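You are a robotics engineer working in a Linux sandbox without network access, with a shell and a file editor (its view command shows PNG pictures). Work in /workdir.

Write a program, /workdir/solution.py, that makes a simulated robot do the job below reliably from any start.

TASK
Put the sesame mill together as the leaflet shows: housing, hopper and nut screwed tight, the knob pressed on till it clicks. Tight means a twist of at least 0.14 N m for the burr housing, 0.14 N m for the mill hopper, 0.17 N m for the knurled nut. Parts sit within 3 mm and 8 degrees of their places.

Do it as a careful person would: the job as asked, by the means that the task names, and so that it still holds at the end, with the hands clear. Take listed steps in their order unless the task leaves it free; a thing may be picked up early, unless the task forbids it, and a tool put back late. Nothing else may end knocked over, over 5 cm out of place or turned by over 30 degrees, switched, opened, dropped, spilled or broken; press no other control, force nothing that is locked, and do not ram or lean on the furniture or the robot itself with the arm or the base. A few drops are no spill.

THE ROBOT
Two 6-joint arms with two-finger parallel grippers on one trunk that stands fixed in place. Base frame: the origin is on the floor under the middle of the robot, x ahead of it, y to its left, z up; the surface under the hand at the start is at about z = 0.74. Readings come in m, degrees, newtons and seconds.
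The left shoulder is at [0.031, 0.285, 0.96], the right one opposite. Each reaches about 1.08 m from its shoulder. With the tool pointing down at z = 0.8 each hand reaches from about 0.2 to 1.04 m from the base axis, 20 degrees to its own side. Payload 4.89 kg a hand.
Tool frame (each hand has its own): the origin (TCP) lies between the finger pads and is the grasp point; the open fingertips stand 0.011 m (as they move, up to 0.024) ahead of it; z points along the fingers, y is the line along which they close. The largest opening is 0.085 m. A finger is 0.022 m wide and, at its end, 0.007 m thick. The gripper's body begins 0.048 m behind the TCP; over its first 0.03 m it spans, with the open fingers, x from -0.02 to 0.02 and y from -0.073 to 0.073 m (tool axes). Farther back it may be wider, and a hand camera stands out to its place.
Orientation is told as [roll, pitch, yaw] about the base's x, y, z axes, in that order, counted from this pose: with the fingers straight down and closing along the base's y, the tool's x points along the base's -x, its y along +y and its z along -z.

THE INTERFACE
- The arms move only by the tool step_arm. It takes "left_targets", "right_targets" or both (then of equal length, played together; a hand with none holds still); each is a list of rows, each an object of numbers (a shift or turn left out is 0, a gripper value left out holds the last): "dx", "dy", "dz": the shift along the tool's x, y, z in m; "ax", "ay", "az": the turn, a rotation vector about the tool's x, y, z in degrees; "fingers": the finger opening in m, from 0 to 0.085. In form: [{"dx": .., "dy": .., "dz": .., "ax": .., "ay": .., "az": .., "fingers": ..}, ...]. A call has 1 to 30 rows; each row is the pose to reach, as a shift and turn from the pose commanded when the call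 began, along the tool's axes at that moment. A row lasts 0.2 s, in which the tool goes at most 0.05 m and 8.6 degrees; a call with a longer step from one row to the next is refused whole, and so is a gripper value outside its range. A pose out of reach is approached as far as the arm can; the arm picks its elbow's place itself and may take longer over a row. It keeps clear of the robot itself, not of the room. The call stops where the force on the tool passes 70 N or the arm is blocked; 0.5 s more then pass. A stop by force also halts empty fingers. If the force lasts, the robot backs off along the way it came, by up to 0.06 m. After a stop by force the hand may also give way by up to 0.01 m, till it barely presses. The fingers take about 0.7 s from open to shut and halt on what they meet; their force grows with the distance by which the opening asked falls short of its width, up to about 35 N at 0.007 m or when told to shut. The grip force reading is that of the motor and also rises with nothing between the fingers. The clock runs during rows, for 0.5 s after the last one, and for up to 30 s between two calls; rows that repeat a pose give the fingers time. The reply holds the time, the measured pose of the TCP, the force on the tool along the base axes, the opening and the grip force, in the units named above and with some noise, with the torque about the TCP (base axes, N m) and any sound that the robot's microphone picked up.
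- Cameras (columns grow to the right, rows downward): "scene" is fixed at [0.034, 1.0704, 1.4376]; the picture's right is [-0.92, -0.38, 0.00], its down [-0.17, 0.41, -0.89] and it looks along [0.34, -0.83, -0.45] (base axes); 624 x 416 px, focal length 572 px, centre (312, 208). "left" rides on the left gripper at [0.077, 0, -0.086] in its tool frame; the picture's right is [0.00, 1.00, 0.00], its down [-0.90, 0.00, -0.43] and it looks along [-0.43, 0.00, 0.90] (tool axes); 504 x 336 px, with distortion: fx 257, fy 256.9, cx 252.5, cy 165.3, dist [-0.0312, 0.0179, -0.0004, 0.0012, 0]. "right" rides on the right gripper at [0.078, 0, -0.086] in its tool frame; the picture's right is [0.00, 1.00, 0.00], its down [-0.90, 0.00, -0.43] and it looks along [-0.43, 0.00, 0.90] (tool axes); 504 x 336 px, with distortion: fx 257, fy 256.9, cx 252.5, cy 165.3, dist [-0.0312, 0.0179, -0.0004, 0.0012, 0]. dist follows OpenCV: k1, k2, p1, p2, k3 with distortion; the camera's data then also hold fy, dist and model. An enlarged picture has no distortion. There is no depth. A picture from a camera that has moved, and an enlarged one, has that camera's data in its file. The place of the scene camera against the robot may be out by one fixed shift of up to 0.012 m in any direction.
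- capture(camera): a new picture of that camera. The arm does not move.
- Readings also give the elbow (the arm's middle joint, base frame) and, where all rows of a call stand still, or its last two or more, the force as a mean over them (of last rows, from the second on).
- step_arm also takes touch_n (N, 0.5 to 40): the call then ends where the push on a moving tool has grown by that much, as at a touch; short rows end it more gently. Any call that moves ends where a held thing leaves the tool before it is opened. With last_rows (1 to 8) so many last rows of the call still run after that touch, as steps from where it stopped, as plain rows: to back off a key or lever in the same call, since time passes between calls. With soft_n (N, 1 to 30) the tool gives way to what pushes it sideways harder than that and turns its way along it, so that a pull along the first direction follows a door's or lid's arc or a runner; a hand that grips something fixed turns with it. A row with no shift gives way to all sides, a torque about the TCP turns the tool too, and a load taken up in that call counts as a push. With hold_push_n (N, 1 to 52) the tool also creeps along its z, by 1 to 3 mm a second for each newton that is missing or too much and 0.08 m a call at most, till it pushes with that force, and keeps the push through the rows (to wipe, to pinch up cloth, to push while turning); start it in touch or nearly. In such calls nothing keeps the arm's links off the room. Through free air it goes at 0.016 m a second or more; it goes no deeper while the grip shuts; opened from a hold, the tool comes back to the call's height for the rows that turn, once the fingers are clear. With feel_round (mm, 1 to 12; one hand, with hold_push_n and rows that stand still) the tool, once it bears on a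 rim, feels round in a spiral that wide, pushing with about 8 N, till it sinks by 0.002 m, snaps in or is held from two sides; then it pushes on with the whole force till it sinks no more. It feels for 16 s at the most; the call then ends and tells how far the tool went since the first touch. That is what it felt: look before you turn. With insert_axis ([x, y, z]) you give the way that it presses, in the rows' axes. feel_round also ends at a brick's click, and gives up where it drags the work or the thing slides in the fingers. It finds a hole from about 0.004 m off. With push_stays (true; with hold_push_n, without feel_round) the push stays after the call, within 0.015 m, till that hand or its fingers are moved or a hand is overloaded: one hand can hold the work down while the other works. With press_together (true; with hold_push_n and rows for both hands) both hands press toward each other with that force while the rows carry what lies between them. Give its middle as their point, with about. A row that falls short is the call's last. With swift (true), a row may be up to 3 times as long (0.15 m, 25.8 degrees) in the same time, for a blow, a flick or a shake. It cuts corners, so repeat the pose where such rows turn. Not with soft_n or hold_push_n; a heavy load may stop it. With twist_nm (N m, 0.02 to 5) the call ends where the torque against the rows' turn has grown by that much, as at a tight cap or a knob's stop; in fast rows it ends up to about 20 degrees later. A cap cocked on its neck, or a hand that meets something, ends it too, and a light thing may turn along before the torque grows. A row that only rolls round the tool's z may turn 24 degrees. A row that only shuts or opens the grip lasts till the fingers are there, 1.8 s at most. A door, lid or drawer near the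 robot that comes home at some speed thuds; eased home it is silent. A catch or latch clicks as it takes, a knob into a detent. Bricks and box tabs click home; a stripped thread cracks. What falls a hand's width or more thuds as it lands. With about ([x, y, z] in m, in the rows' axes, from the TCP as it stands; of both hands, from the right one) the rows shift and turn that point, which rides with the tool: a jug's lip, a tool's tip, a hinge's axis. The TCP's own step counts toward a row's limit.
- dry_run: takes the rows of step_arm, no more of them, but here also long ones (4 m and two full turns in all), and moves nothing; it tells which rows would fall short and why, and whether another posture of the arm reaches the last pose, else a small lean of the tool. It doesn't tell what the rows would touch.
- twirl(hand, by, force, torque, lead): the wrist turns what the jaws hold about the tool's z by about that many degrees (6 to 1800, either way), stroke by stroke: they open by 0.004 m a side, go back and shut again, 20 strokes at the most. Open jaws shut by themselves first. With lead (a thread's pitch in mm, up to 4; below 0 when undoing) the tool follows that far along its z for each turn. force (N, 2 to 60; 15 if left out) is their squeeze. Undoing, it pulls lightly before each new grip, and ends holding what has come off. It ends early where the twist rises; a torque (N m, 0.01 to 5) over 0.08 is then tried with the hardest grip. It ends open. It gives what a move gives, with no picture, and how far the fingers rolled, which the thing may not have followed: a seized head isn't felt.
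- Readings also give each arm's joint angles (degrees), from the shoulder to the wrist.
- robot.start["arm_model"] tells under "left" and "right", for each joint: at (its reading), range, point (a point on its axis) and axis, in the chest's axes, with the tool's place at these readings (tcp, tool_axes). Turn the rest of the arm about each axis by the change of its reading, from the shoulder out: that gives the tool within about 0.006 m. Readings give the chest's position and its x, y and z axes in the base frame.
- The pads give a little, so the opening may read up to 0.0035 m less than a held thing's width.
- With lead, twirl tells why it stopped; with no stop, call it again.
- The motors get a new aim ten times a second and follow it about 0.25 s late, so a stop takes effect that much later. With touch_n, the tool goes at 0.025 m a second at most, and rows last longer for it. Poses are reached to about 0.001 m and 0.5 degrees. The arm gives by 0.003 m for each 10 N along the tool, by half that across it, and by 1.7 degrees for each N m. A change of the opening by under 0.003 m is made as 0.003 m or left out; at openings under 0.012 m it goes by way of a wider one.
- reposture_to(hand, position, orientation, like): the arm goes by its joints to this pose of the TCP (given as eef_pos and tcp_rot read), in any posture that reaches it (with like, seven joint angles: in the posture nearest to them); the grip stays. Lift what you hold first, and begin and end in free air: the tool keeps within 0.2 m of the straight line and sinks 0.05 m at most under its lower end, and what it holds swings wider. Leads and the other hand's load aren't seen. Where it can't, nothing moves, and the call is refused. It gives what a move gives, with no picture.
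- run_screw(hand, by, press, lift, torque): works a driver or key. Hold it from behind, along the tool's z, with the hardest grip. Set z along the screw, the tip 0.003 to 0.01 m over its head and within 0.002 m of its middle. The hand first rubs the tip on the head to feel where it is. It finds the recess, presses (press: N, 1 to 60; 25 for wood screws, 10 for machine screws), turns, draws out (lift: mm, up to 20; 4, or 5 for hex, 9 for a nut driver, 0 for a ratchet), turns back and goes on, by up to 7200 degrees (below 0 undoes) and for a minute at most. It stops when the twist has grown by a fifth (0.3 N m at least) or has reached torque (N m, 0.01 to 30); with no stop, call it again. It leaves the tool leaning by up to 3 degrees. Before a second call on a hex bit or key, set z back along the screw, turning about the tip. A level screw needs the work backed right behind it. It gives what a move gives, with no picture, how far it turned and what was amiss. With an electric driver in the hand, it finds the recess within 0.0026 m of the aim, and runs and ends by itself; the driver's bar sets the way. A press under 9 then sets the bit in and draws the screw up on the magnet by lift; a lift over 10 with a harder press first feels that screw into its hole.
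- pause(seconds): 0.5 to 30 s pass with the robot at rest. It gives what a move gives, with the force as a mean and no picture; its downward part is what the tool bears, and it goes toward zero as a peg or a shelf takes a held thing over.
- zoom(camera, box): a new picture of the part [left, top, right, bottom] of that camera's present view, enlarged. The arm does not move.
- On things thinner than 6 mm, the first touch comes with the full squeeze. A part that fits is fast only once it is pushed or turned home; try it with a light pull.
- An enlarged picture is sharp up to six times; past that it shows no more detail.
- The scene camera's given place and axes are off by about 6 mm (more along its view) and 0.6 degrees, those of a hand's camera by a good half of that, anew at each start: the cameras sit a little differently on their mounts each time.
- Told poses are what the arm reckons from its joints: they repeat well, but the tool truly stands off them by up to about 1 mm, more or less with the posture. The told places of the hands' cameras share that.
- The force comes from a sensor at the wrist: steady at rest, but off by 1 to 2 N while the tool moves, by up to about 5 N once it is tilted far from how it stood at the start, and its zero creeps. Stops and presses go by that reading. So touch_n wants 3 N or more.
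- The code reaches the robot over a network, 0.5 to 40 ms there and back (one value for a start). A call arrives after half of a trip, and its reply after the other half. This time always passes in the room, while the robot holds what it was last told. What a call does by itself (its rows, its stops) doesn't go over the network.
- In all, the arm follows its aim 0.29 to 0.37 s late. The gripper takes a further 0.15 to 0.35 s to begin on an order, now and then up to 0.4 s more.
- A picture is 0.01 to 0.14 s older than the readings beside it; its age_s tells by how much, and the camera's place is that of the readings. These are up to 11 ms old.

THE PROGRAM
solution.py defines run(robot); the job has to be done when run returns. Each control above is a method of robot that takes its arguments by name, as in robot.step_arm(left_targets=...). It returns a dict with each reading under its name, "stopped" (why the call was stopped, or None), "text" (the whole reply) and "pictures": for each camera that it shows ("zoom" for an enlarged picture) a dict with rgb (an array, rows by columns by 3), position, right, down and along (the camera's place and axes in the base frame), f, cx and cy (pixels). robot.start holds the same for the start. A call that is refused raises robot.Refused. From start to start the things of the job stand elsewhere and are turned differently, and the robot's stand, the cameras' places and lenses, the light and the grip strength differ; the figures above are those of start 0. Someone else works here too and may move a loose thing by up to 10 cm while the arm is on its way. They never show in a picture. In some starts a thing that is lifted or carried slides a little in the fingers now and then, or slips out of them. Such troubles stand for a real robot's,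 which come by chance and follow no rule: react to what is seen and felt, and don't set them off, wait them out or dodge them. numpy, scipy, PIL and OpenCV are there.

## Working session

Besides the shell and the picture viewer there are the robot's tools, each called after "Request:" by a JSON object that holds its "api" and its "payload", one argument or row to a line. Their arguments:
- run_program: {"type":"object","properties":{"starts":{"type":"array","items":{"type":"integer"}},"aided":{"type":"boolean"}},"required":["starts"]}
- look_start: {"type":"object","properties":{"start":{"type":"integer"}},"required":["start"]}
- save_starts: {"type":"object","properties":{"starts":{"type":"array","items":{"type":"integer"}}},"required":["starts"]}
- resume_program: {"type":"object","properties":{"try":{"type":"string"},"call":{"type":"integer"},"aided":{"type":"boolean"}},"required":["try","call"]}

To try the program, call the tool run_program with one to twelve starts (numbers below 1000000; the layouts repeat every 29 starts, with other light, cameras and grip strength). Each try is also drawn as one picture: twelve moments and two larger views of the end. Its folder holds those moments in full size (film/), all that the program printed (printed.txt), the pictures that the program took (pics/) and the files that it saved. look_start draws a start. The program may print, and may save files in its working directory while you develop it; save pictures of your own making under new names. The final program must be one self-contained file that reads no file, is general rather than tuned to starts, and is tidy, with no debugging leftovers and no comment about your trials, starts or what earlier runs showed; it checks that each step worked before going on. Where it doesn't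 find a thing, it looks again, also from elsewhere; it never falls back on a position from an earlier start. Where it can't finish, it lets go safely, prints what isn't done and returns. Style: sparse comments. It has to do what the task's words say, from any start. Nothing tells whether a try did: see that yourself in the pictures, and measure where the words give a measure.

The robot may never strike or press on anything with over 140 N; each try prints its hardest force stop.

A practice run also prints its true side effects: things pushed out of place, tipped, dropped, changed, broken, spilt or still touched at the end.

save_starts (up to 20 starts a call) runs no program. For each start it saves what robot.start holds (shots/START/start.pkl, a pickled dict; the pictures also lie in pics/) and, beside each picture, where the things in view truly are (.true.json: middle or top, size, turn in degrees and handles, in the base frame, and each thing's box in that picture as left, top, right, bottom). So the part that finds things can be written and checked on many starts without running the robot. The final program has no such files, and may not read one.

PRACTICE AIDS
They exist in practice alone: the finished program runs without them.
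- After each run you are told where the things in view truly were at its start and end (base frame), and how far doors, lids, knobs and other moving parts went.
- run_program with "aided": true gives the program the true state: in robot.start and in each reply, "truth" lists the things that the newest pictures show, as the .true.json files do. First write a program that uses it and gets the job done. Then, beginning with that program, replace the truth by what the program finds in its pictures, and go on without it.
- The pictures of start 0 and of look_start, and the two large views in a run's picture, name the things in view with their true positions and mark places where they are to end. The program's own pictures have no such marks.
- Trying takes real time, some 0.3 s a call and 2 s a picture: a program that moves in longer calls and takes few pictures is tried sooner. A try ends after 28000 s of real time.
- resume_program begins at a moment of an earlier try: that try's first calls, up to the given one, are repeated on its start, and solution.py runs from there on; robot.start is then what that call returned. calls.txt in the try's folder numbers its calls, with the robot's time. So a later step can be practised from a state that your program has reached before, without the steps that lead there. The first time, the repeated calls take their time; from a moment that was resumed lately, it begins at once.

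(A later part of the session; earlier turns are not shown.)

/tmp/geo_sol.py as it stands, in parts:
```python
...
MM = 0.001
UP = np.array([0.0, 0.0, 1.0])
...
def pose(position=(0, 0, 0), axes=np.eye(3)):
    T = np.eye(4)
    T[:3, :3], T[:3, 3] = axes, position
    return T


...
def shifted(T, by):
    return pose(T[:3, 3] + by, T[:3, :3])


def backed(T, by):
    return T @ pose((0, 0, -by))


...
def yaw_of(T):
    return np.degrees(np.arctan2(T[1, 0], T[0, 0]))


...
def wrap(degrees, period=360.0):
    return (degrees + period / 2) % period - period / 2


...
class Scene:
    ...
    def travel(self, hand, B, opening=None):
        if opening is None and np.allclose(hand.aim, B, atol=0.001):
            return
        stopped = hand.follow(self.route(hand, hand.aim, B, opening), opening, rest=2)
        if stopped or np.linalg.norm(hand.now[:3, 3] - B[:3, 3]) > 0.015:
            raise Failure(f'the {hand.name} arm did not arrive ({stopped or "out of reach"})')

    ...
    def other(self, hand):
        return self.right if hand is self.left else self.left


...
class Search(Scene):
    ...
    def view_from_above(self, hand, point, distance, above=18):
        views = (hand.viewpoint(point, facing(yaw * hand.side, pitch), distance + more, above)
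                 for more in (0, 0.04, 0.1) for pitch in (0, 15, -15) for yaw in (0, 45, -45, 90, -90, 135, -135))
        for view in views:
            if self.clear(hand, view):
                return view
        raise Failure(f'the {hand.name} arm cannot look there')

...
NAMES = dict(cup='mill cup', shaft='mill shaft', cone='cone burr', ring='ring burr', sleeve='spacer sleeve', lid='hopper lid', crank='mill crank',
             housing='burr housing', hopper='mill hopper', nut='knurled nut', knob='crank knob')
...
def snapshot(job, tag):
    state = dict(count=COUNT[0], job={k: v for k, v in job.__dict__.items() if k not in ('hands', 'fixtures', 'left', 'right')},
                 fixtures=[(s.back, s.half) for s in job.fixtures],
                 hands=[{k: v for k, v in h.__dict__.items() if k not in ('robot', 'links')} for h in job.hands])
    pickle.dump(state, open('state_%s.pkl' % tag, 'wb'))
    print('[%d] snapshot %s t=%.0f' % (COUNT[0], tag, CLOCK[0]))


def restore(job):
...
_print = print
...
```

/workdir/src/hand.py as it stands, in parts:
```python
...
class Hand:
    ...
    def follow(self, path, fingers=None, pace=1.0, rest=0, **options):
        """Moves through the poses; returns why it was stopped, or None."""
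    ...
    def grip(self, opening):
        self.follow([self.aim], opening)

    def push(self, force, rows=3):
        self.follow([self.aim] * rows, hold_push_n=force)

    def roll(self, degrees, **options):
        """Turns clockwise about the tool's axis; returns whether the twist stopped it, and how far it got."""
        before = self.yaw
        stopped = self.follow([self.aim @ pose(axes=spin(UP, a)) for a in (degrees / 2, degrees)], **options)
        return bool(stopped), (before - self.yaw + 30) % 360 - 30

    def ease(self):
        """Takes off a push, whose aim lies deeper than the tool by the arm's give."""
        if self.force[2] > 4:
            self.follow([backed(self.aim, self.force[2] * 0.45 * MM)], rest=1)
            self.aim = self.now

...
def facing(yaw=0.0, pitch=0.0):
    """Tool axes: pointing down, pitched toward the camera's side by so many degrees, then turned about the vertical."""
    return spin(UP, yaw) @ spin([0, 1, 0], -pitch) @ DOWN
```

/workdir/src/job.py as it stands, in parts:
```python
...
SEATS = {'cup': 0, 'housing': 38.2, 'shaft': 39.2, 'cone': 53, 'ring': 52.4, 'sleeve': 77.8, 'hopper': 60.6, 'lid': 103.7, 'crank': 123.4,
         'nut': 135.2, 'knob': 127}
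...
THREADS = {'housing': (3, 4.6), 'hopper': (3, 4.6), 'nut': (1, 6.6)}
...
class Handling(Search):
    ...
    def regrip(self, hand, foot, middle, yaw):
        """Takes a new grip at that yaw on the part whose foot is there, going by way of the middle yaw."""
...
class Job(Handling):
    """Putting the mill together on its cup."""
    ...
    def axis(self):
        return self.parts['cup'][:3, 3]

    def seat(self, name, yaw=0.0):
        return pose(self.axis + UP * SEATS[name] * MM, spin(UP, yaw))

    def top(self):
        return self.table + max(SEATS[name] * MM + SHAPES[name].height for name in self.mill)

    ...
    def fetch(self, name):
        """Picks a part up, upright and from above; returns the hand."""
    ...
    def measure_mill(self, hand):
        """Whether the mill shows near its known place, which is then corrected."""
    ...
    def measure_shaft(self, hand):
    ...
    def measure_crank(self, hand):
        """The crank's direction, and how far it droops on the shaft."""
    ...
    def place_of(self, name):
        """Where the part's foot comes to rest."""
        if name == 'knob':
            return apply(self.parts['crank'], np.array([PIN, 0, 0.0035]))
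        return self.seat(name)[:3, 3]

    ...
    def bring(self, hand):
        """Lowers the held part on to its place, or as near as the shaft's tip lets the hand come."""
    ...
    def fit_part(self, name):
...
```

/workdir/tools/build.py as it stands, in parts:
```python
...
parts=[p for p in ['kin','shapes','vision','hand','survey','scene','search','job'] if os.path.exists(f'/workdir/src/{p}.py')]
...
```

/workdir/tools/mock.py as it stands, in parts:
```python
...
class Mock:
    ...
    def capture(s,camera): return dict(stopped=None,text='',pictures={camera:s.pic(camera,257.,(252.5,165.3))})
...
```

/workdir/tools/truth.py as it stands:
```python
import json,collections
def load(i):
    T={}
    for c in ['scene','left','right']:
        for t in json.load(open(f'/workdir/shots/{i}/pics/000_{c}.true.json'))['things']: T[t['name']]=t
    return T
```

View /tmp/m.png

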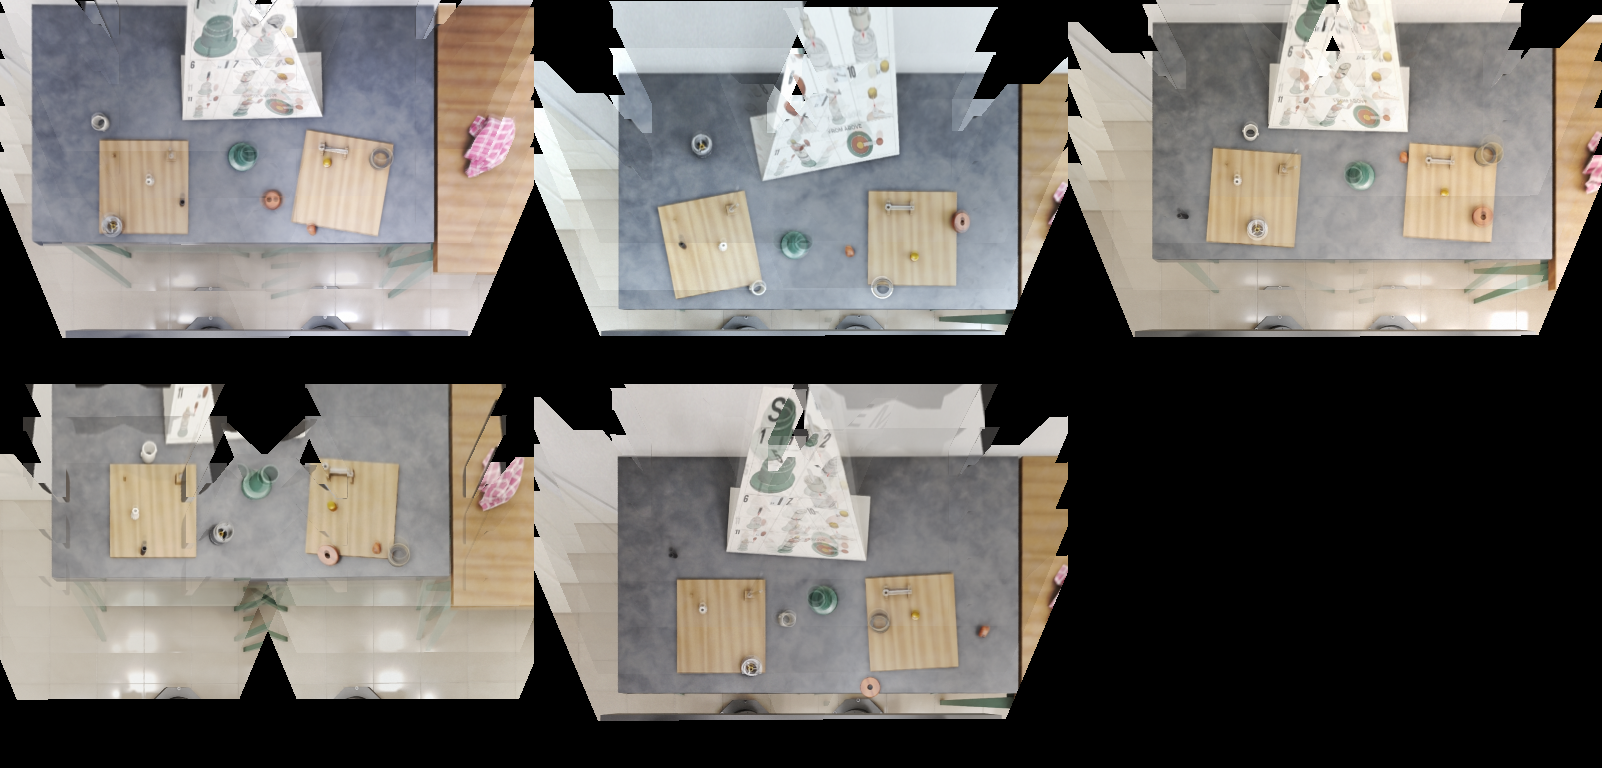

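```bash
cd /workdir; ls exp; for r in 017 018 022 029; do echo == $r; wc -l runs/${r}_start18/printed.txt; done; cut -c1-170 runs/018_start18/printed.txt | tail -70
```

```text
common.py
d1.py
e1.py
e10.py
e11.py
e12.py
e13.py
e2.py
e3.py
e4.py
e5.py
e6.py
e7.py
e8.py
e9.py
f1.py
== 017
8 runs/017_start18/printed.txt
== 018
5 runs/018_start18/printed.txt
== 022
50 runs/022_start18/printed.txt
== 029
38 runs/029_start18/printed.txt
[467] holder (627.2 -7.8 871.6 t51.7>87 y-93.1) F [-2.   1.   2.5] T [ 0.16 -0.14  0.21] w 15.9
step 3
109 0.12 0.0237 n27 c84 | 106 0.13 0.0237 n24 c84 | 103 0.13 0.0237 n21 c84 | 100 0.14 0.0237 n18 c84 | 97 0.25 0.0237 n16 c84 | 94 0.31 0.0237 n15 c83 | 92 0.34 0.0237 n
step -4
8 -0.02 0.0237 n1 c85 | 12 -0.14 0.0237 n4 c87 | 15 -0.22 0.0237 n6 c88 | 19 -0.29 0.0237 n7 c89 | 24 -0.12 0.0237 n12 c88 | 28 -0.06 0.0237 n16 c88 | 32 -0.12 0.0237 n20
```

```bash
cd /workdir; cut -c1-150 runs/022_start18/printed.txt | tail -95
```

```text
centre [ 0.62579291 -0.07435067  0.88128162] dir 90.5208193543325
[311] side 0  
n-79/890/1 s-90/833/1 c91/869/9
[314] side 90  
90 0.03 0.3 908.2 n-170/890/2 s-97/833/2 c92/871/5
[319] snapshot s0
[321] side 250  
250 0.0 0.3 907.3 n33/889/2 s-105/833/2 c92/873/2
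[326] snapshot s1
[328] side 410  
410 0.02 0.2 907.4 n-127/889/2 s-107/833/2 c93/873/2
[333] snapshot s2
[335] side 571  
571 0.02 0.9 906.7 n73/888/2 s-107/833/2 c93/873/2
[340] snapshot s3
[342] side 731  
731 0.01 0.1 905.8 n-88/888/2 s-107/833/2 c93/873/2
[347] snapshot s4
[349] side 891  
891 0.01 0.9 906.0 n112/887/2 s-107/833/2 c93/873/2
[354] snapshot s5
[356] side 1051  
1051 0.02 0.8 904.6 n-48/887/2 s-107/833/2 c93/873/2
[361] snapshot s6
[363] side 1211  
1211 0.03 1.8 905.7 n151/887/2 s-106/833/2 c94/873/2
[368] snapshot s7
[370] side 1371  
1371 0.01 0.4 905.2 n-10/886/2 s-106/833/2 c93/873/2
[375] snapshot s8
[377] side 1531  
1531 0.01 0.1 903.8 n-170/886/2 s-106/833/2 c94/873/2
[382] snapshot s9
[384] side 1691  
1691 -0.01 0.1 903.6 n31/885/2 s-106/833/2 c94/873/2
[389] snapshot s10
1701 0.01 | 1711 -0.02 | 1721 0.03 | 1731 0.03 | 1741 0.01 | 1751 0.02 | 1761 0.01 | 1771 0.02 | 1781 -0.01 | 1791 0.03 | 1801 0.01 | 1811 0.02 | 1821
n-129/885/1 s-108/833/1 c93/873/1
[411] snapshot s11
1861 0.0 | 1871 0.01 | 1881 0.01 | 1891 0.01 | 1901 0.0 | 1911 0.01 | 1921 0.01 | 1931 0.03 | 1941 0.02 | 1951 0.01 | 1961 0.02 | 1971 0.01 | 1981 0.0
n72/884/1 s-109/833/1 c93/873/1
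[433] snapshot s12
2021 0.01 | 2031 0.01 | 2041 0.02 | 2051 0.01 | 2061 0.01 | 2071 0.02 | 2081 0.0 | 2091 0.0 | 2101 0.01 | 2111 0.01 | 2121 0.02 | 2131 0.01 | 2141 -0.
n-87/884/2 s-108/833/2 c94/873/2
[455] snapshot s13
2181 0.01 | 2191 0.04 | 2201 0.03 | 2211 0.04 | 2221 0.04 | 2231 0.06 | 2241 0.05 | 2251 0.05 | 2261 0.07 | 2271 0.05 | 2281 0.07 | 2291 0.07 | 2301 0
n113/883/2 s-112/833/2 c93/873/2
[477] snapshot s14
2341 0.08 | 2351 0.08 | 2361 0.09 | 2371 0.15 | 2381 0.13 | 2391 0.11 | 2401 0.09 | 2411 0.12 | 2421 0.12 | 2431 0.25 | 2441 0.34 | 2451 0.25 | 2461 0
n6/883/1 s-118/833/1 c88/872/1
```

```bash
cd /workdir; cat runs/018_start18/printed.txt; echo; tail -8 runs/022_start18/printed.txt; echo; cat runs/017_start18/printed.txt; echo; cut -c1-420 runs/029_start18/printed.txt | tail -24
```

```text
[467] holder (627.2 -7.8 871.6 t51.7>87 y-93.1) F [-2.   1.   2.5] T [ 0.16 -0.14  0.21] w 15.9
step 3
109 0.12 0.0237 n27 c84 | 106 0.13 0.0237 n24 c84 | 103 0.13 0.0237 n21 c84 | 100 0.14 0.0237 n18 c84 | 97 0.25 0.0237 n16 c84 | 94 0.31 0.0237 n15 c83 | 92 0.34 0.0237 n14 c83 | 89 0.37 0.0237 n14 c83 | 85 0.13 0.0237 n11 c85 | 82 0.13 0.0237 n8 c84 | 79 0.15 0.0237 n5 c85 | 76 0.1 0.0237 n2 c85 | 73 0.33 0.0237 n0 c83 | 70 0.3 0.0241 n-1 c84 | 67 0.27 0.0241 n0 c84 | 64 0.2 0.0241 n0 c84 | 61 0.17 0.0237 n0 c85 | 58 0.21 0.0237 n0 c84 | 55 0.26 0.0237 n0 c84 | 52 0.3 0.0237 n0 c84 | 50 0.31 0.0241 n0 c84 | 46 0.28 0.0241 n0 c84 | 43 0.25 0.0241 n0 c84 | 40 0.2 0.0241 n0 c84 | 37 0.23 0.0237 n0 c84 | 34 0.26 0.0237 n-1 c84 | 32 0.31 0.0237 n-1 c83 | 29 0.35 0.0237 n-2 c83 | 25 0.32 0.0241 n-2 c83 | 22 0.26 0.0241 n-2 c83 | 19 0.21 0.0241 n-2 c83 | 16 0.21 0.0241 n-2 c83 | 14 0.13 0.0237 n-2 c83 | 10 0.19 0.0237 n-2 c82 | 8 0.23 0.0237 n-2 c82 | 5 0.28 0.0237 n-3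 c81 | 
step -4
8 -0.02 0.0237 n1 c85 | 12 -0.14 0.0237 n4 c87 | 15 -0.22 0.0237 n6 c88 | 19 -0.29 0.0237 n7 c89 | 24 -0.12 0.0237 n12 c88 | 28 -0.06 0.0237 n16 c88 | 32 -0.12 0.0237 n20 c88 | 36 -0.12 0.0237 n23 c88 | 40 -0.11 0.0237 n27 c88 | 44 -0.13 0.0237 n32 c88 | 48 -0.1 0.0237 n36 c88 | 51 -0.29 0.0237 n38 c89 | 

2021 0.01 | 2031 0.01 | 2041 0.02 | 2051 0.01 | 2061 0.01 | 2071 0.02 | 2081 0.0 | 2091 0.0 | 2101 0.01 | 2111 0.01 | 2121 0.02 | 2131 0.01 | 2141 -0.01 | 2151 0.03 | 2161 0.01 | 2171 0.01 | [450] side 2171  
n-87/884/2 s-108/833/2 c94/873/2
[455] snapshot s13
2181 0.01 | 2191 0.04 | 2201 0.03 | 2211 0.04 | 2221 0.04 | 2231 0.06 | 2241 0.05 | 2251 0.05 | 2261 0.07 | 2271 0.05 | 2281 0.07 | 2291 0.07 | 2301 0.1 | 2311 0.07 | 2321 0.11 | 2331 0.11 | [472] side 2331  
n113/883/2 s-112/833/2 c93/873/2
[477] snapshot s14
2341 0.08 | 2351 0.08 | 2361 0.09 | 2371 0.15 | 2381 0.13 | 2391 0.11 | 2401 0.09 | 2411 0.12 | 2421 0.12 | 2431 0.25 | 2441 0.34 | 2451 0.25 | 2461 0.23 | 2471 0.31 | 2481 0.14 | 2491 0.13 | [494] side 2491  
n6/883/1 s-118/833/1 c88/872/1

[467] holder (626.9 -7.5 871.4 t51.8>87 y-92.9) F [-1.9  0.6  2.5] T [ 0.19 -0.13  0.2 ] w 15.9
12 0.13 | 24 0.13 | 36 0.15 | 48 0.13 | 60 0.15 | 71 0.37 | [-4.5 -0.2  0.5] [-1.9  0.6  2.5]
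step 2
86.2 0.15 | 84.3 0.12 | 82.3 0.16 | 80.5 0.16 | 78.2 0.16 | 76.3 0.09 | 74.6 0.38 | 72.6 0.34 | 70.4 0.26 | 68.4 0.26 | 66.2 0.24 | 64.3 0.21 | 62.2 0.12 | 60.4 0.16 | 58.5 0.22 | 56.4 0.25 | 54.3 0.26 | 52.5 0.31 | 50.6 0.27 | 48.5 0.3 | 
step -2
50.1 0.1 | 51.7 0.0 | 53.8 -0.02 | 55.7 -0.09 | 57.4 -0.23 | 59.5 -0.24 | 61.6 -0.26 | 63.5 -0.3 | 65.5 -0.33 | 67.4 -0.34 | 69.3 -0.39 | 71.2 -0.36 | 73.2 -0.36 | 75.1 -0.3 | 77.5 -0.28 | 79.5 -0.25 | 81.7 -0.18 | 83.5 -0.18 | 85.7 -0.21 | 87.3 -0.25 | 
[525] side tight  
[525] snapshot tight

1051 0.03 0.2 n-37/[878, 896]/2 s-110/[779, 887]/2 c90/[863, 883]/2
1211 0.0 0.2 n165/[878, 895]/2 s-110/[779, 887]/2 c90/[863, 883]/2
1370 -0.01 0.4 n7/[878, 895]/2 s-109/[779, 887]/2 c90/[863, 883]/2
1531 -0.01 0.0 n-153/[877, 894]/1 s-110/[779, 887]/1 c90/[863, 883]/2
1691 0.0 -0.2 n48/[877, 894]/1 s-110/[779, 887]/1 c90/[863, 882]/1
1851 0.03 0.3 n-112/[876, 893]/1 s-110/[779, 887]/1 c89/[863, 882]/1
2011 0.01 0.2 n89/[876, 893]/1 s-110/[779, 887]/1 c89/[863, 882]/1
0.01 0.01 0.01 0.03 0.02 0.01 0.02 0.01 0.01 0.00 0.01 0.00 0.01 0.01 0.03 0.01 | 2171 n-69/[875, 893]/1 s-112/[779, 887]/1 c89/[863, 883]/1
0.03 0.04 0.03 0.04 0.00 0.01 0.04 0.05 0.07 0.05 0.07 0.06 0.08 0.06 0.08 0.06 | 2331 n131/[875, 892]/1 s-115/[779, 887]/1 c88/[863, 882]/1
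0.07 0.09 0.10 0.10 0.12 0.11 0.11 0.11 0.14 0.13 0.15 0.09 0.30 0.17 0.22 0.25 | 2491 n1/[875, 892]/1 s-121/[779, 887]/1 c85/[863, 882]/1
0.17 0.21 0.28 0.26 0.30 0.29 0.22 0.33 0.28 0.37 0.21 0.29 0.25 0.26 0.25 0.12 | 2651 n-15/[875, 892]/1 s-123/[779, 887]/1 c84/[863, 882]/1
0.30 0.30 0.18 0.32 0.29 0.35 0.21 0.12 -0.02 [497] STOP stopped in row 4 (right hand): the held thing left the tool; the commanded pose is now the measured one
0.01 0.02 -0.02 0.01 0.01 0.04 -0.01 | 2811 n-13/[876, 896]/8 s-122/[782, 891]/8 c92/[857, 886]/8
[505] STOP stopped in row 3 (left hand): the held thing left the tool; the commanded pose is now the measured one
back 0.02 n-15/[877, 897]/7 s-124/[782, 891]/7 c90/[857, 887]/7
back -0.01 n-20/[876, 896]/7 s-129/[781, 890]/7 c84/[858, 886]/7
back 0.01 n-24/[876, 896]/6 s-134/[781, 890]/6 c79/[857, 885]/6
back -0.02 n-25/[876, 896]/6 s-135/[781, 890]/6 c78/[858, 885]/6
back -0.03 n-26/[876, 896]/6 s-136/[781, 890]/6 c77/[858, 885]/7
back -0.09 n-24/[876, 896]/6 s-134/[781, 890]/6 c80/[858, 885]/6
back -0.08 n-23/[876, 896]/6 s-133/[781, 890]/6 c81/[858, 885]/6
back -0.05 n-23/[876, 896]/6 s-133/[781, 890]/6 c81/[858, 885]/6
back -0.01 n-21/[876, 896]/6 s-131/[781, 890]/6 c83/[858, 885]/6
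back -0.04 n-19/[876, 895]/6 s-128/[781, 890]/6 c85/[858, 885]/6
```

```bash
cd /workdir; cut -c1-700 runs/019_start18/printed.txt | head -40; cut -c1-500 runs/027_start18/printed.txt | tail -20
```

```text
calibrate right 7 [ -1.98   0.41  -0.62   0.76   2.57  -1.56 622.89 -77.56 785.58] 0.244
[20] locate nut (570.3 -325.3 748.7 t0.0>170 y0.0) match 0.78 free (570.9 -325.4 748.5 t2.1>167 y-0.0)
[29] gripped nut 0.0237 merit 20.2 (569.9 -325.6 776.0 t0.4>166 y0.0)
[34] locate shaft (640.0 159.3 749.2 t0.0>-135 y-29.3) match 0.54 free (640.0 159.4 750.0 t0.2>-150 y-0.0)
[35] held nut (601.7 159.1 903.5 t2.0>-165 y-0.1) match 0.61 (0.2 0.4 -27.3 t0.4>-14 y0.0) -> (1.2 -0.4 -27.8 t1.8>-169 y0.0)
[40] STOP stopped in row 2 (right hand): the force on the tool changed by as much as was asked; the commanded pose now lies on the row's line, as far along as the tool got
[40] lowered nut left 4.0 [0.6 0.8 1.6]
[43] holder (645.6 168.9 808.3 t51.9>61 y-119.8) F [-3.5  1.5  1.7] T [ 0.07 -0.33  0.09] w 7.0
n-80/860 s-94/803
90 0.0 -0.3 878.2 n-170/860 s-94/803 | 260 0.01 1.0 878.5 n20/859 s-93/803 | 430 0.03 0.2 877.9 n-150/859 s-93/803 | 600 0.03 0.0 877.8 n40/858 s-93/803 | 770 0.02 0.2 877.2 n-130/858 s-93/803 | 941 0.05 -0.1 876.7 n59/857 s-93/803 | 1111 0.02 1.6 876.6 n-112/857 s-92/803 | 1282 0.01 3.3 877.1 n77/856 s-92/803 | 1453 0.04 2.9 877.1 n-94/856 s-92/803 | 1622 0.05 0.7 876.0 n97/855 s-92/803 | 1793 0.09 4.4 876.3 n-74/855 s-92/803 | 
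1803 0.0 | 1813 0.0 | 1823 0.09 | 1833 0.07 | 1843 0.03 | 1853 0.02 | 1863 0.04 | 1873 0.04 | 1883 0.05 | 1893 0.04 | 1903 0.04 | 1913 0.04 | 1923 0.04 | 1933 0.03 | 1943 0.05 | 1953 0.06 | 1963 0.09 | n117/854 s-92/803

1973 0.03 | 1983 0.03 | 1993 0.01 | 2003 0.0 | 2013 0.03 | 2023 0.04 | 2033 0.05 | 2043 0.02 | 2053 0.02 | 2063 0.03 | 2073 0.01 | 2083 0.01 | 2093 0.04 | 2103 0.04 | 2113 0.03 | 2123 0.01 | 2133 0.01 | n-49/854 s-92/803

2143 0.1 | 2153 0.15 | 2163 0.27 | 2173 0.23 | 2183 0.19 | 2193 0.1 | 2203 0.07 | 2213 -0.03 | 2223 0.1 | 2233 0.21 | 2243 0.17 | 2253 0.1 | 2263 0.1 | 2273 0.03 | 2283 0.12 | 2293 0.2 | 2303 0.16 | n146/854 s130/803
back -0.05 | back -0.13 | back -0.2 | back -0.18 | back -0.17 | back -0.09 | back -0.06 | back -0.04 | back -0.18 | back -0.21 | n-117/854 s-133/803
[192] locate housing (463.0 236.9 748.9 t0.0>60 y-16.5) match 0.74 free (463.0 236.9 749.0 t0.0>-4 y90.0)
[201] gripped housing 0.0577 merit 20.2 (463.0 236.8 774.0 t0.4>-58 y-1.2)
[204] mill cup (622.5 -77.6 739.5 t0.0>4 y0.0) match 0.64
[205] held housing (680.8 -78.1 802.2 t0.5>140 y-15.4) match 0.70 (0.1 -0.1 -25.1 t0.4>124 y-15.3) -> (0.1 -0.6 -25.6 t0.6>144 y-15.2)
[210] STOP stopped in row 2 (right hand): the force on the tool changed by as much as was asked; the commanded pose now lies on the row's line, as far along as the tool got
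[210] lowered housing left 4.4 [-0.1  0.5  1.1]
110 0.02 807.1 h55/797 c53/763
330 0.04 806.3 h-164/795 c41/763
430 0.03 805.6 h96/794 c40/763
435 0.05  | 440 0.04  | 445 0.02  | 450 0.03  | 455 0.01 h70/794 c39/763 | 460 0.03  | 465 0.25  | 470 0.4  | 475 0.38  | 480 0.38 h44/794 c29/763 | 485 0.39  | 490 0.33  | 495 0.25  | 500 0.21  | 505 0.4 h19/794 c17/763 | 510 0.33  | 515 0.39  | 520 0.44  | 525 0.46  | 530 0.39 h-6/794 c1/763 | 535 0.38  | 540 0.34  | 545 0.41  | 550 0.38  | 555 0.25 h-31/794 c-14/763 | 560 0.38  | 565 0.4  | 570 0.47  | 575 0.52  | 580 0.5 h-56/794 c-33/763 | 585 0.53  | 590 0.52  | 595 0.54  | 600 0.56  | 605 0.54 h-81/794 c-55/763 | 610 0.54  | 615 0.56  | 620 0.53  | 625 0.53  | 630 0.6 h-106/794 c-80/763 | 
[65] lowered nut left 4.0 [-0.4  0.3  1.6]
n-80/860[851, 868]/0 s-94/803[749, 856]/0
90 0.02 -0.4 n-171/859[851, 868]/0 s-109/803[749, 856]/0
250 0.02 -0.3 n30/859[851, 867]/0 s-110/803[749, 856]/0
410 0.01 0.5 n-129/859[850, 867]/0 s-110/803[749, 856]/0
570 0.01 0.0 n72/858[850, 866]/0 s-110/803[749, 856]/0
730 0.01 0.3 n-86/858[849, 866]/0 s-110/803[749, 856]/0
890 0.01 -0.1 n115/857[849, 866]/0 s-110/803[749, 856]/0
1050 0.03 0.6 n-43/857[848, 865]/1 s-110/803[749, 856]/1
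1210 0.01 -0.1 n158/856[848, 865]/0 s-110/803[749, 856]/0
1370 0.04 0.6 n-1/856[848, 864]/0 s-110/803[749, 856]/0
1530 0.03 1.0 n-159/855[847, 864]/1 s-110/803[749, 857]/1
1690 0.03 0.6 n42/855[847, 863]/0 s-110/803[749, 856]/0
1850 0.02 0.0 n-117/855[846, 863]/0 s-111/803[749, 856]/0
2010 0.01 0.4 n84/854[846, 863]/0 s-110/803[749, 856]/0
2015 0.01 |2020 -0.01 |2025 -0.01 |2030 0.02 |2035 0.03 |2040 0.0 |2045 0.0 |2050 0.0 |2056 0.02 |2060 0.02 |2066 0.02 |2070 0.02 |2076 0.03 |2080 0.02 |2086 0.03 |2090 0.03 |2096 0.04 |2100 0.03 |2106 0.03 |2110 0.01 |2116 0.02 |2120 0.02 |2126 0.01 |2130 0.03 |2136 0.02 |2140 0.01 |2146 0.01 |2150 0.03 |2156 0.0 |2160 0.02 |2166 0.04 |2170 0.03 |[189] n-74/854[845, 862]/1 s-111/803[749, 857]/1
2176 0.03 |2180 0.04 |2186 0.05 |2190 0.02 |2196 0.03 |2200 -0.02 |2206 -0.03 |2210 0.01 |2216 -0.02 |2220 -0.01 |2226 -0.01 |2230 0.01 |2236 0.0 |2240 0.01 |2246 0.04 |2250 0.04 |2256 -0.01 |2260 -0.03 |2266 -0.04 |2270 -0.01 |2276 -0.02 |2280 -0.02 |2286 0.01 |2290 -0.02 |2296 -0.01 |2300 0.04 |2306 0.03 |2310 0.04 |2316 0.03 |2320 -0.03 |2326 -0.05 |2330 -0.03 |[226] n128/854[845, 862]/1 s101/803[749, 857]/1
2336 0.0 |2340 0.01 |2346 -0.01 |2350 -0.01 |2356 0.01 |2360 0.01 |2366 0.05 |2370 0.04 |2376 0.03 |2380 -0.03 |2386 -0.03 |2390 -0.02 |2396 0.0 |2400 -0.02 |2406 -0.04 |2410 0.0 |2416 -0.01 |2420 0.01 |2426 0.04 |2430 0.06 |2436 -0.01 |2440 -0.03 |2446 -0.04 |2450 0.0 |2456 0.0 |2460 -0.02 |2466 0.01 |2470 -0.02 |2476 -0.01 |2480 0.0 |2486 0.04 |2490 0.06 |[263] n-33/854[845, 862]/0 s-59/803[749, 856]/0
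2496 0.04 |2500 0.03 |2506 0.0 |2510 -0.02 |2516 -0.05 |2520 -0.01 |2526 0.0 |2530 0.03 |2536 -0.01 |2540 0.0 |2546 -0.03 |2550 0.03 |2556 0.02 |2560 0.02 |2566 -0.02 |2570 -0.04 |2576 -0.03 |2580 -0.02 |2586 -0.01 |2590 -0.02 |2596 0.0 |2600 -0.02 |2606 0.0 |2610 0.01 |2616 0.02 |2620 0.02 |2626 -0.01 |2630 -0.05 |2636 -0.02 |2640 -0.02 |2646 0.0 |2650 -0.03 |[300] n174/854[845, 862]/0 s149/803[749, 856]/0
back -0.01 n179/854[845 | back 0.0 n-176/854[84 | back -0.03 n-171/854[84 | back -0.08 n-166/854[84 | back -0.03 n-161/854[84 | back 0.0 n-157/854[84 | back 0.0 n-151/854[84 | back 0.01 n-147/854[84 | back 0.0 n-142/854[84 | back -0.02 n-137/854[84 | back -0.01 n-136/854[84 | back 0.0 n-136/854[84 | back 0.0 n-135/854[84 | back -0.01 n-135/854[84 | 
```

```bash
cd /workdir; grep snapshot runs/034_start18/trace.txt; cat > exp/n1.py <<'E'
def main(robot):
    job = Job(robot)
    restore(job)
    SEATS['crank'] = 120.9
    for name in ('hopper', 'lid', 'crank'):
        job.fit_part(name)
    self = job
    hand = self.fetch('nut')
    helper = self.other(hand)
    self.bring(hand)
    snapshot(self, 'nut_on')
    self.mill.append('nut')
    self.parts['nut'] = self.seat('nut')
    middle = yaw_of(self.parts['crank'])
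    fork = backed(self.seat('crank', middle) @ pose((0.057, 0, 0), facing(180, 52)), 0.014)
    self.travel(helper, backed(fork, 0.05), 0.04)
    helper.follow([fork], touch_n=4)
    helper.grip(0.016)
    seat, (pitch, start), total, stopped = self.place_of('nut'), THREADS['nut'], 0, False

    def truth():
        r = robot.capture(camera='scene')
        T = {t['name']: t for t in r.get('truth', [])}
        return ' '.join('%s%.0f/%.0f' % (k[0], T[NAMES[k]]['yaw'], T[NAMES[k]]['centre'][2] * 1000) for k in ('nut', 'shaft', 'crank') if NAMES[k] in T)
    _print(truth())
    while total < 2040:
        if wrap(hand.yaw - middle + 75, 400) < 15:
            self.regrip(hand, seat + UP * max(start - pitch * total / 360, 0) * MM, middle, middle + 75)
        stopped, gain = hand.roll(wrap(hand.yaw - middle) + 75, twist_nm=0.2)
        total += gain
        if stopped:
            _print('stopped', total)
    _print(round(total), truth())
    snapshot(self, 'near')
    high = 0
    while total < 2700 and high < 3:
        self.regrip(hand, seat + UP * max(start - pitch * total / 360, 0) * MM, middle, middle + 75)
        row = []
        for k in range(15):
            total += hand.roll(10, pace=0.3, rest=1)[1]
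            row.append('%.2f' % hand.torque[2])
            high += hand.torque[2] > 0.18
            if high >= 4:
                break
        _print(round(total), ' '.join(row), truth())
    self.regrip(hand, seat, middle, middle - 60)
    row = []
    for k in range(12):
        hand.roll(-8, pace=0.3, rest=1)
        row.append('%.2f' % hand.torque[2])
    _print('back', ' '.join(row), truth())
E
python tools/build.py --exp exp/n1.py --state runs/034_start18/state_pre_sleeve.pkl
```

```text
[73] snapshot pre_housing t=147
[93] snapshot housing_on t=180
[115] snapshot pre_shaft t=221
[136] snapshot pre_cone t=251
[159] snapshot pre_ring t=286
[181] snapshot pre_sleeve t=320
[203] snapshot pre_hopper t=357
[222] snapshot hopper_on t=394
[244] snapshot pre_lid t=436
[266] snapshot pre_crank t=469
[290] snapshot pre_nut t=511
[312] snapshot nut_on t=546
[403] snapshot pre_knob t=723
[442] snapshot knob_on t=789
```

Request:
{"api": "resume_program", "payload": {
  "try": "034_start18",
  "call": 181,
  "aided": true
}}

```text
start 18: the program ran to its end; ended at 748 s after 264 calls; force stops 0; side effects: sm crank is still touched; sm nut is still touched; picture: runs/035_start18/film.png
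truly, at the start (base frame, m): mill cup middle [0.623, -0.077, 0.763], turned 54.0 degrees; mill shaft middle [0.64, 0.159, 0.803], turned -94.0 degrees; cone burr middle [0.607, 0.293, 0.762], turned -23.0 degrees; ring burr middle [0.748, 0.255, 0.752], turned 77.0 degrees; spacer sleeve middle [0.501, 0.447, 0.762], turned -14.0 degrees; hopper lid middle [0.498, -0.432, 0.757], turned 4.0 degrees; mill crank middle [0.664, -0.311, 0.768], turned -94.0 degrees; burr housing middle [0.462, 0.237, 0.764], turned 163.0 degrees; mill hopper middle [0.68, -0.442, 0.774], turned 82.0 degrees; knurled nut middle [0.571, -0.325, 0.757], turned -170.0 degrees; crank knob middle [0.676, -0.206, 0.752], turned -54.0 degrees; crank board middle [0.571, -0.343, 0.749], turned -94.0 degrees; burr board middle [0.556, 0.246, 0.752], turned -94.0 degrees; mill leaflet middle [0.855, -0.01, 0.873], turned -91.0 degrees
truly, at the end (base frame, m): mill cup middle [0.625, -0.079, 0.763], turned 54.0 degrees; mill shaft middle [0.625, -0.079, 0.833], turned 120.0 degrees; cone burr middle [0.625, -0.08, 0.806], turned 179.0 degrees; ring burr middle [0.625, -0.079, 0.804], turned 96.0 degrees; spacer sleeve middle [0.501, 0.447, 0.762], turned -14.0 degrees; hopper lid middle [0.625, -0.079, 0.852], turned 4.0 degrees; mill crank middle [0.621, -0.048, 0.87], turned 98.0 degrees; burr housing middle [0.625, -0.079, 0.793], turned 96.0 degrees; mill hopper middle [0.625, -0.079, 0.825], turned 13.0 degrees; knurled nut middle [0.626, -0.079, 0.884], turned 154.0 degrees; crank knob middle [0.676, -0.206, 0.752], turned -54.0 degrees; mill leaflet middle [0.855, -0.01, 0.873], turned -91.0 degrees; burr board middle [0.556, 0.246, 0.752], turned -94.0 degrees; crank board middle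 [0.571, -0.343, 0.749], turned -94.0 degrees
[262] held crank (621.4 -21.3 906.0 t1.3>-82 y92.3) SLID match 0.74 (0.4 0.2 -26.4 t0.4>-166 y0.0) -> (0.4 0.1 -27.1 t1.2>-177 y-0.2)
[287] held nut (619.6 -23.4 908.5 t1.0>-134 y94.9) SLID match 0.71 (-0.6 0.2 -26.9 t0.4>-0 y0.2) -> (-1.6 0.0 -23.8 t0.9>140 y0.1)
n-75/890 s-89/833 c95/870
2172 n-64/884 s-105/833 c94/870
2322 0.03 0.02 -0.03 -0.02 0.00 0.00 0.04 0.00 -0.01 0.02 0.04 0.01 0.04 0.00 -0.01 n149/884 s114/833 c95/870
2473 -0.02 0.03 -0.02 0.01 0.00 0.00 -0.02 0.01 -0.01 0.01 0.01 -0.02 -0.01 -0.02 0.01 n-2/884 s-36/833 c94/870
2622 0.04 0.00 0.03 0.01 -0.01 0.00 0.02 -0.01 0.00 -0.01 -0.01 -0.01 0.01 0.02 -0.01 n-152/884 s174/833 c95/870
2773 -0.01 0.00 -0.02 -0.01 0.00 -0.01 -0.01 -0.02 0.01 0.01 0.00 -0.01 0.00 0.00 0.00 n58/884 s24/833 c94/870
back -0.01 -0.02 0.02 -0.05 -0.03 0.00 0.00 0.01 0.00 -0.01 0.01 -0.03 n154/884 s120/833 c98/870
end t=748 calls=445
```

```bash
cd /workdir; cat > exp/n2.py <<'E'
def main(robot):
    self = job = Job(robot)
    restore(job)
    hand, helper = job.right, job.left

    def truth():
        r = robot.capture(camera='scene')
        T = {t['name']: t for t in r.get('truth', [])}
        return ' '.join('%s%.0f/%.0f/t%.0f' % (k[0], T[NAMES[k]]['yaw'], T[NAMES[k]]['centre'][2] * 1000, T[NAMES[k]]['tilt']) for k in ('shaft', 'crank', 'cone') if NAMES[k] in T)
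    job.travel(hand, job.view_from_above(hand, np.r_[job.axis[:2], job.top()], 0.165))
    job.measure_mill(hand), job.measure_shaft(hand), job.measure_crank(hand)
    _print(truth())
    middle = yaw_of(self.parts['crank'])
    grip = pose(job.axis + UP * (0.1375 + 0.024), facing(middle + 75))
    job.travel(hand, shifted(grip, UP * 0.025), 0.02)
    fork = backed(self.seat('crank', middle) @ pose((0.057, 0, 0), facing(180, 52)), 0.014)
    self.travel(helper, backed(fork, 0.05), 0.04)
    helper.follow([fork], touch_n=4)
    helper.grip(0.016)
    for k in range(2):
        hand.follow([grip], 0.02, rest=2)
        hand.grip(0)
        row = []
        for j in range(10):
            hand.roll(14, pace=0.3, rest=1)
            row.append('%.2f' % hand.torque[2])
            if j % 3 == 0:
                row.append('[' + truth() + ']')
        _print(hand.opening, ' '.join(row))
        hand.grip(0.02)
        if k == 0:
            hand.follow([shifted(grip, UP * 0.002)], 0.012, rest=2)
            hand.follow([shifted(grip, -UP * 0.006)], touch_n=4)
            for f in (10, 25, 45):
                hand.push(f, 6)
                _print('push', f, hand.force, hand.now[2, 3].round(4), hand.snapped, truth())
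            hand.ease()
            hand.follow([shifted(grip, UP * 0.002)], 0.02, rest=2)
            _print(truth())
E
python tools/build.py --exp exp/n2.py --state runs/034_start18/state_pre_nut.pkl
```

```text
(no output)
```

Request:
{"api": "resume_program", "payload": {
  "try": "034_start18",
  "call": 290,
  "aided": true
}}

```text
start 18: the program ran to its end; ended at 592 s after 55 calls; force stops 0; side effects: sm crank is still touched; picture: runs/036_start18/film.png
truly, at the start (base frame, m): mill cup middle [0.623, -0.077, 0.763], turned 54.0 degrees; mill shaft middle [0.64, 0.159, 0.803], turned -94.0 degrees; cone burr middle [0.607, 0.293, 0.762], turned -23.0 degrees; ring burr middle [0.748, 0.255, 0.752], turned 77.0 degrees; spacer sleeve middle [0.501, 0.447, 0.762], turned -14.0 degrees; hopper lid middle [0.498, -0.432, 0.757], turned 4.0 degrees; mill crank middle [0.664, -0.311, 0.768], turned -94.0 degrees; burr housing middle [0.462, 0.237, 0.764], turned 163.0 degrees; mill hopper middle [0.68, -0.442, 0.774], turned 82.0 degrees; knurled nut middle [0.571, -0.325, 0.757], turned -170.0 degrees; crank knob middle [0.676, -0.206, 0.752], turned -54.0 degrees; crank board middle [0.571, -0.343, 0.749], turned -94.0 degrees; burr board middle [0.556, 0.246, 0.752], turned -94.0 degrees; mill leaflet middle [0.855, -0.01, 0.873], turned -91.0 degrees
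truly, at the end (base frame, m): mill cup middle [0.625, -0.078, 0.763], turned 53.0 degrees; mill shaft middle [0.625, -0.077, 0.833], turned 77.0 degrees; cone burr middle [0.624, -0.078, 0.806], turned 137.0 degrees; ring burr middle [0.625, -0.078, 0.804], turned 95.0 degrees; spacer sleeve middle [0.624, -0.078, 0.841], turned 159.0 degrees; hopper lid middle [0.625, -0.078, 0.852], turned 4.0 degrees; mill crank middle [0.622, -0.045, 0.872], turned 95.0 degrees; burr housing middle [0.625, -0.078, 0.793], turned 95.0 degrees; mill hopper middle [0.625, -0.078, 0.825], turned 12.0 degrees; knurled nut middle [0.571, -0.325, 0.757], turned -170.0 degrees; crank knob middle [0.676, -0.206, 0.752], turned -54.0 degrees; mill leaflet middle [0.855, -0.01, 0.873], turned -91.0 degrees; burr board middle [0.556, 0.246, 0.752], turned -94.0 degrees; crank board middle [0.571, -0.343, 0.749], turned -94.0 degrees
s-90/833/t1 c95/870/t6 c-30/806/t1
0.0056 0.03 [s-103/833/t1 c95/873/t1 c-43/806/t1] 0.03 0.02 -0.02 [s-118/833/t1 c94/873/t1 c-59/806/t1] -0.02 -0.01 0.00 [s-154/833/t1 c96/871/t4 c-95/806/t1] 0.02 0.01 -0.01 [s-176/833/t1 c96/873/t1 c-116/806/t1]
push 10 [-0.8  0.  10.4] 0.8997 False s-176/833/t1 c98/872/t2 c-116/806/t1
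push 25 [-2.4 -1.1 24.3] 0.8993 False s-176/833/t2 c98/872/t2 c-116/806/t2
push 45 [-4.4 -3.7 43.9] 0.8992 False s-176/833/t2 c98/872/t2 c-116/806/t2
[326] STOP stopped in row 2 (right hand): the held thing left the tool; the commanded pose is now the measured one
s-177/833/t1 c98/872/t1 c-116/806/t1
0.0052 0.00 [s170/833/t1 c95/873/t1 c-130/806/t1] -0.01 -0.01 0.01 [s133/833/t1 c94/873/t1 c-166/806/t1] 0.01 0.00 -0.01 [s117/833/t1 c97/873/t2 c178/806/t1] -0.01 -0.02 0.00 [s77/833/t1 c97/873/t2 c137/806/t1]
end t=592 calls=345
```

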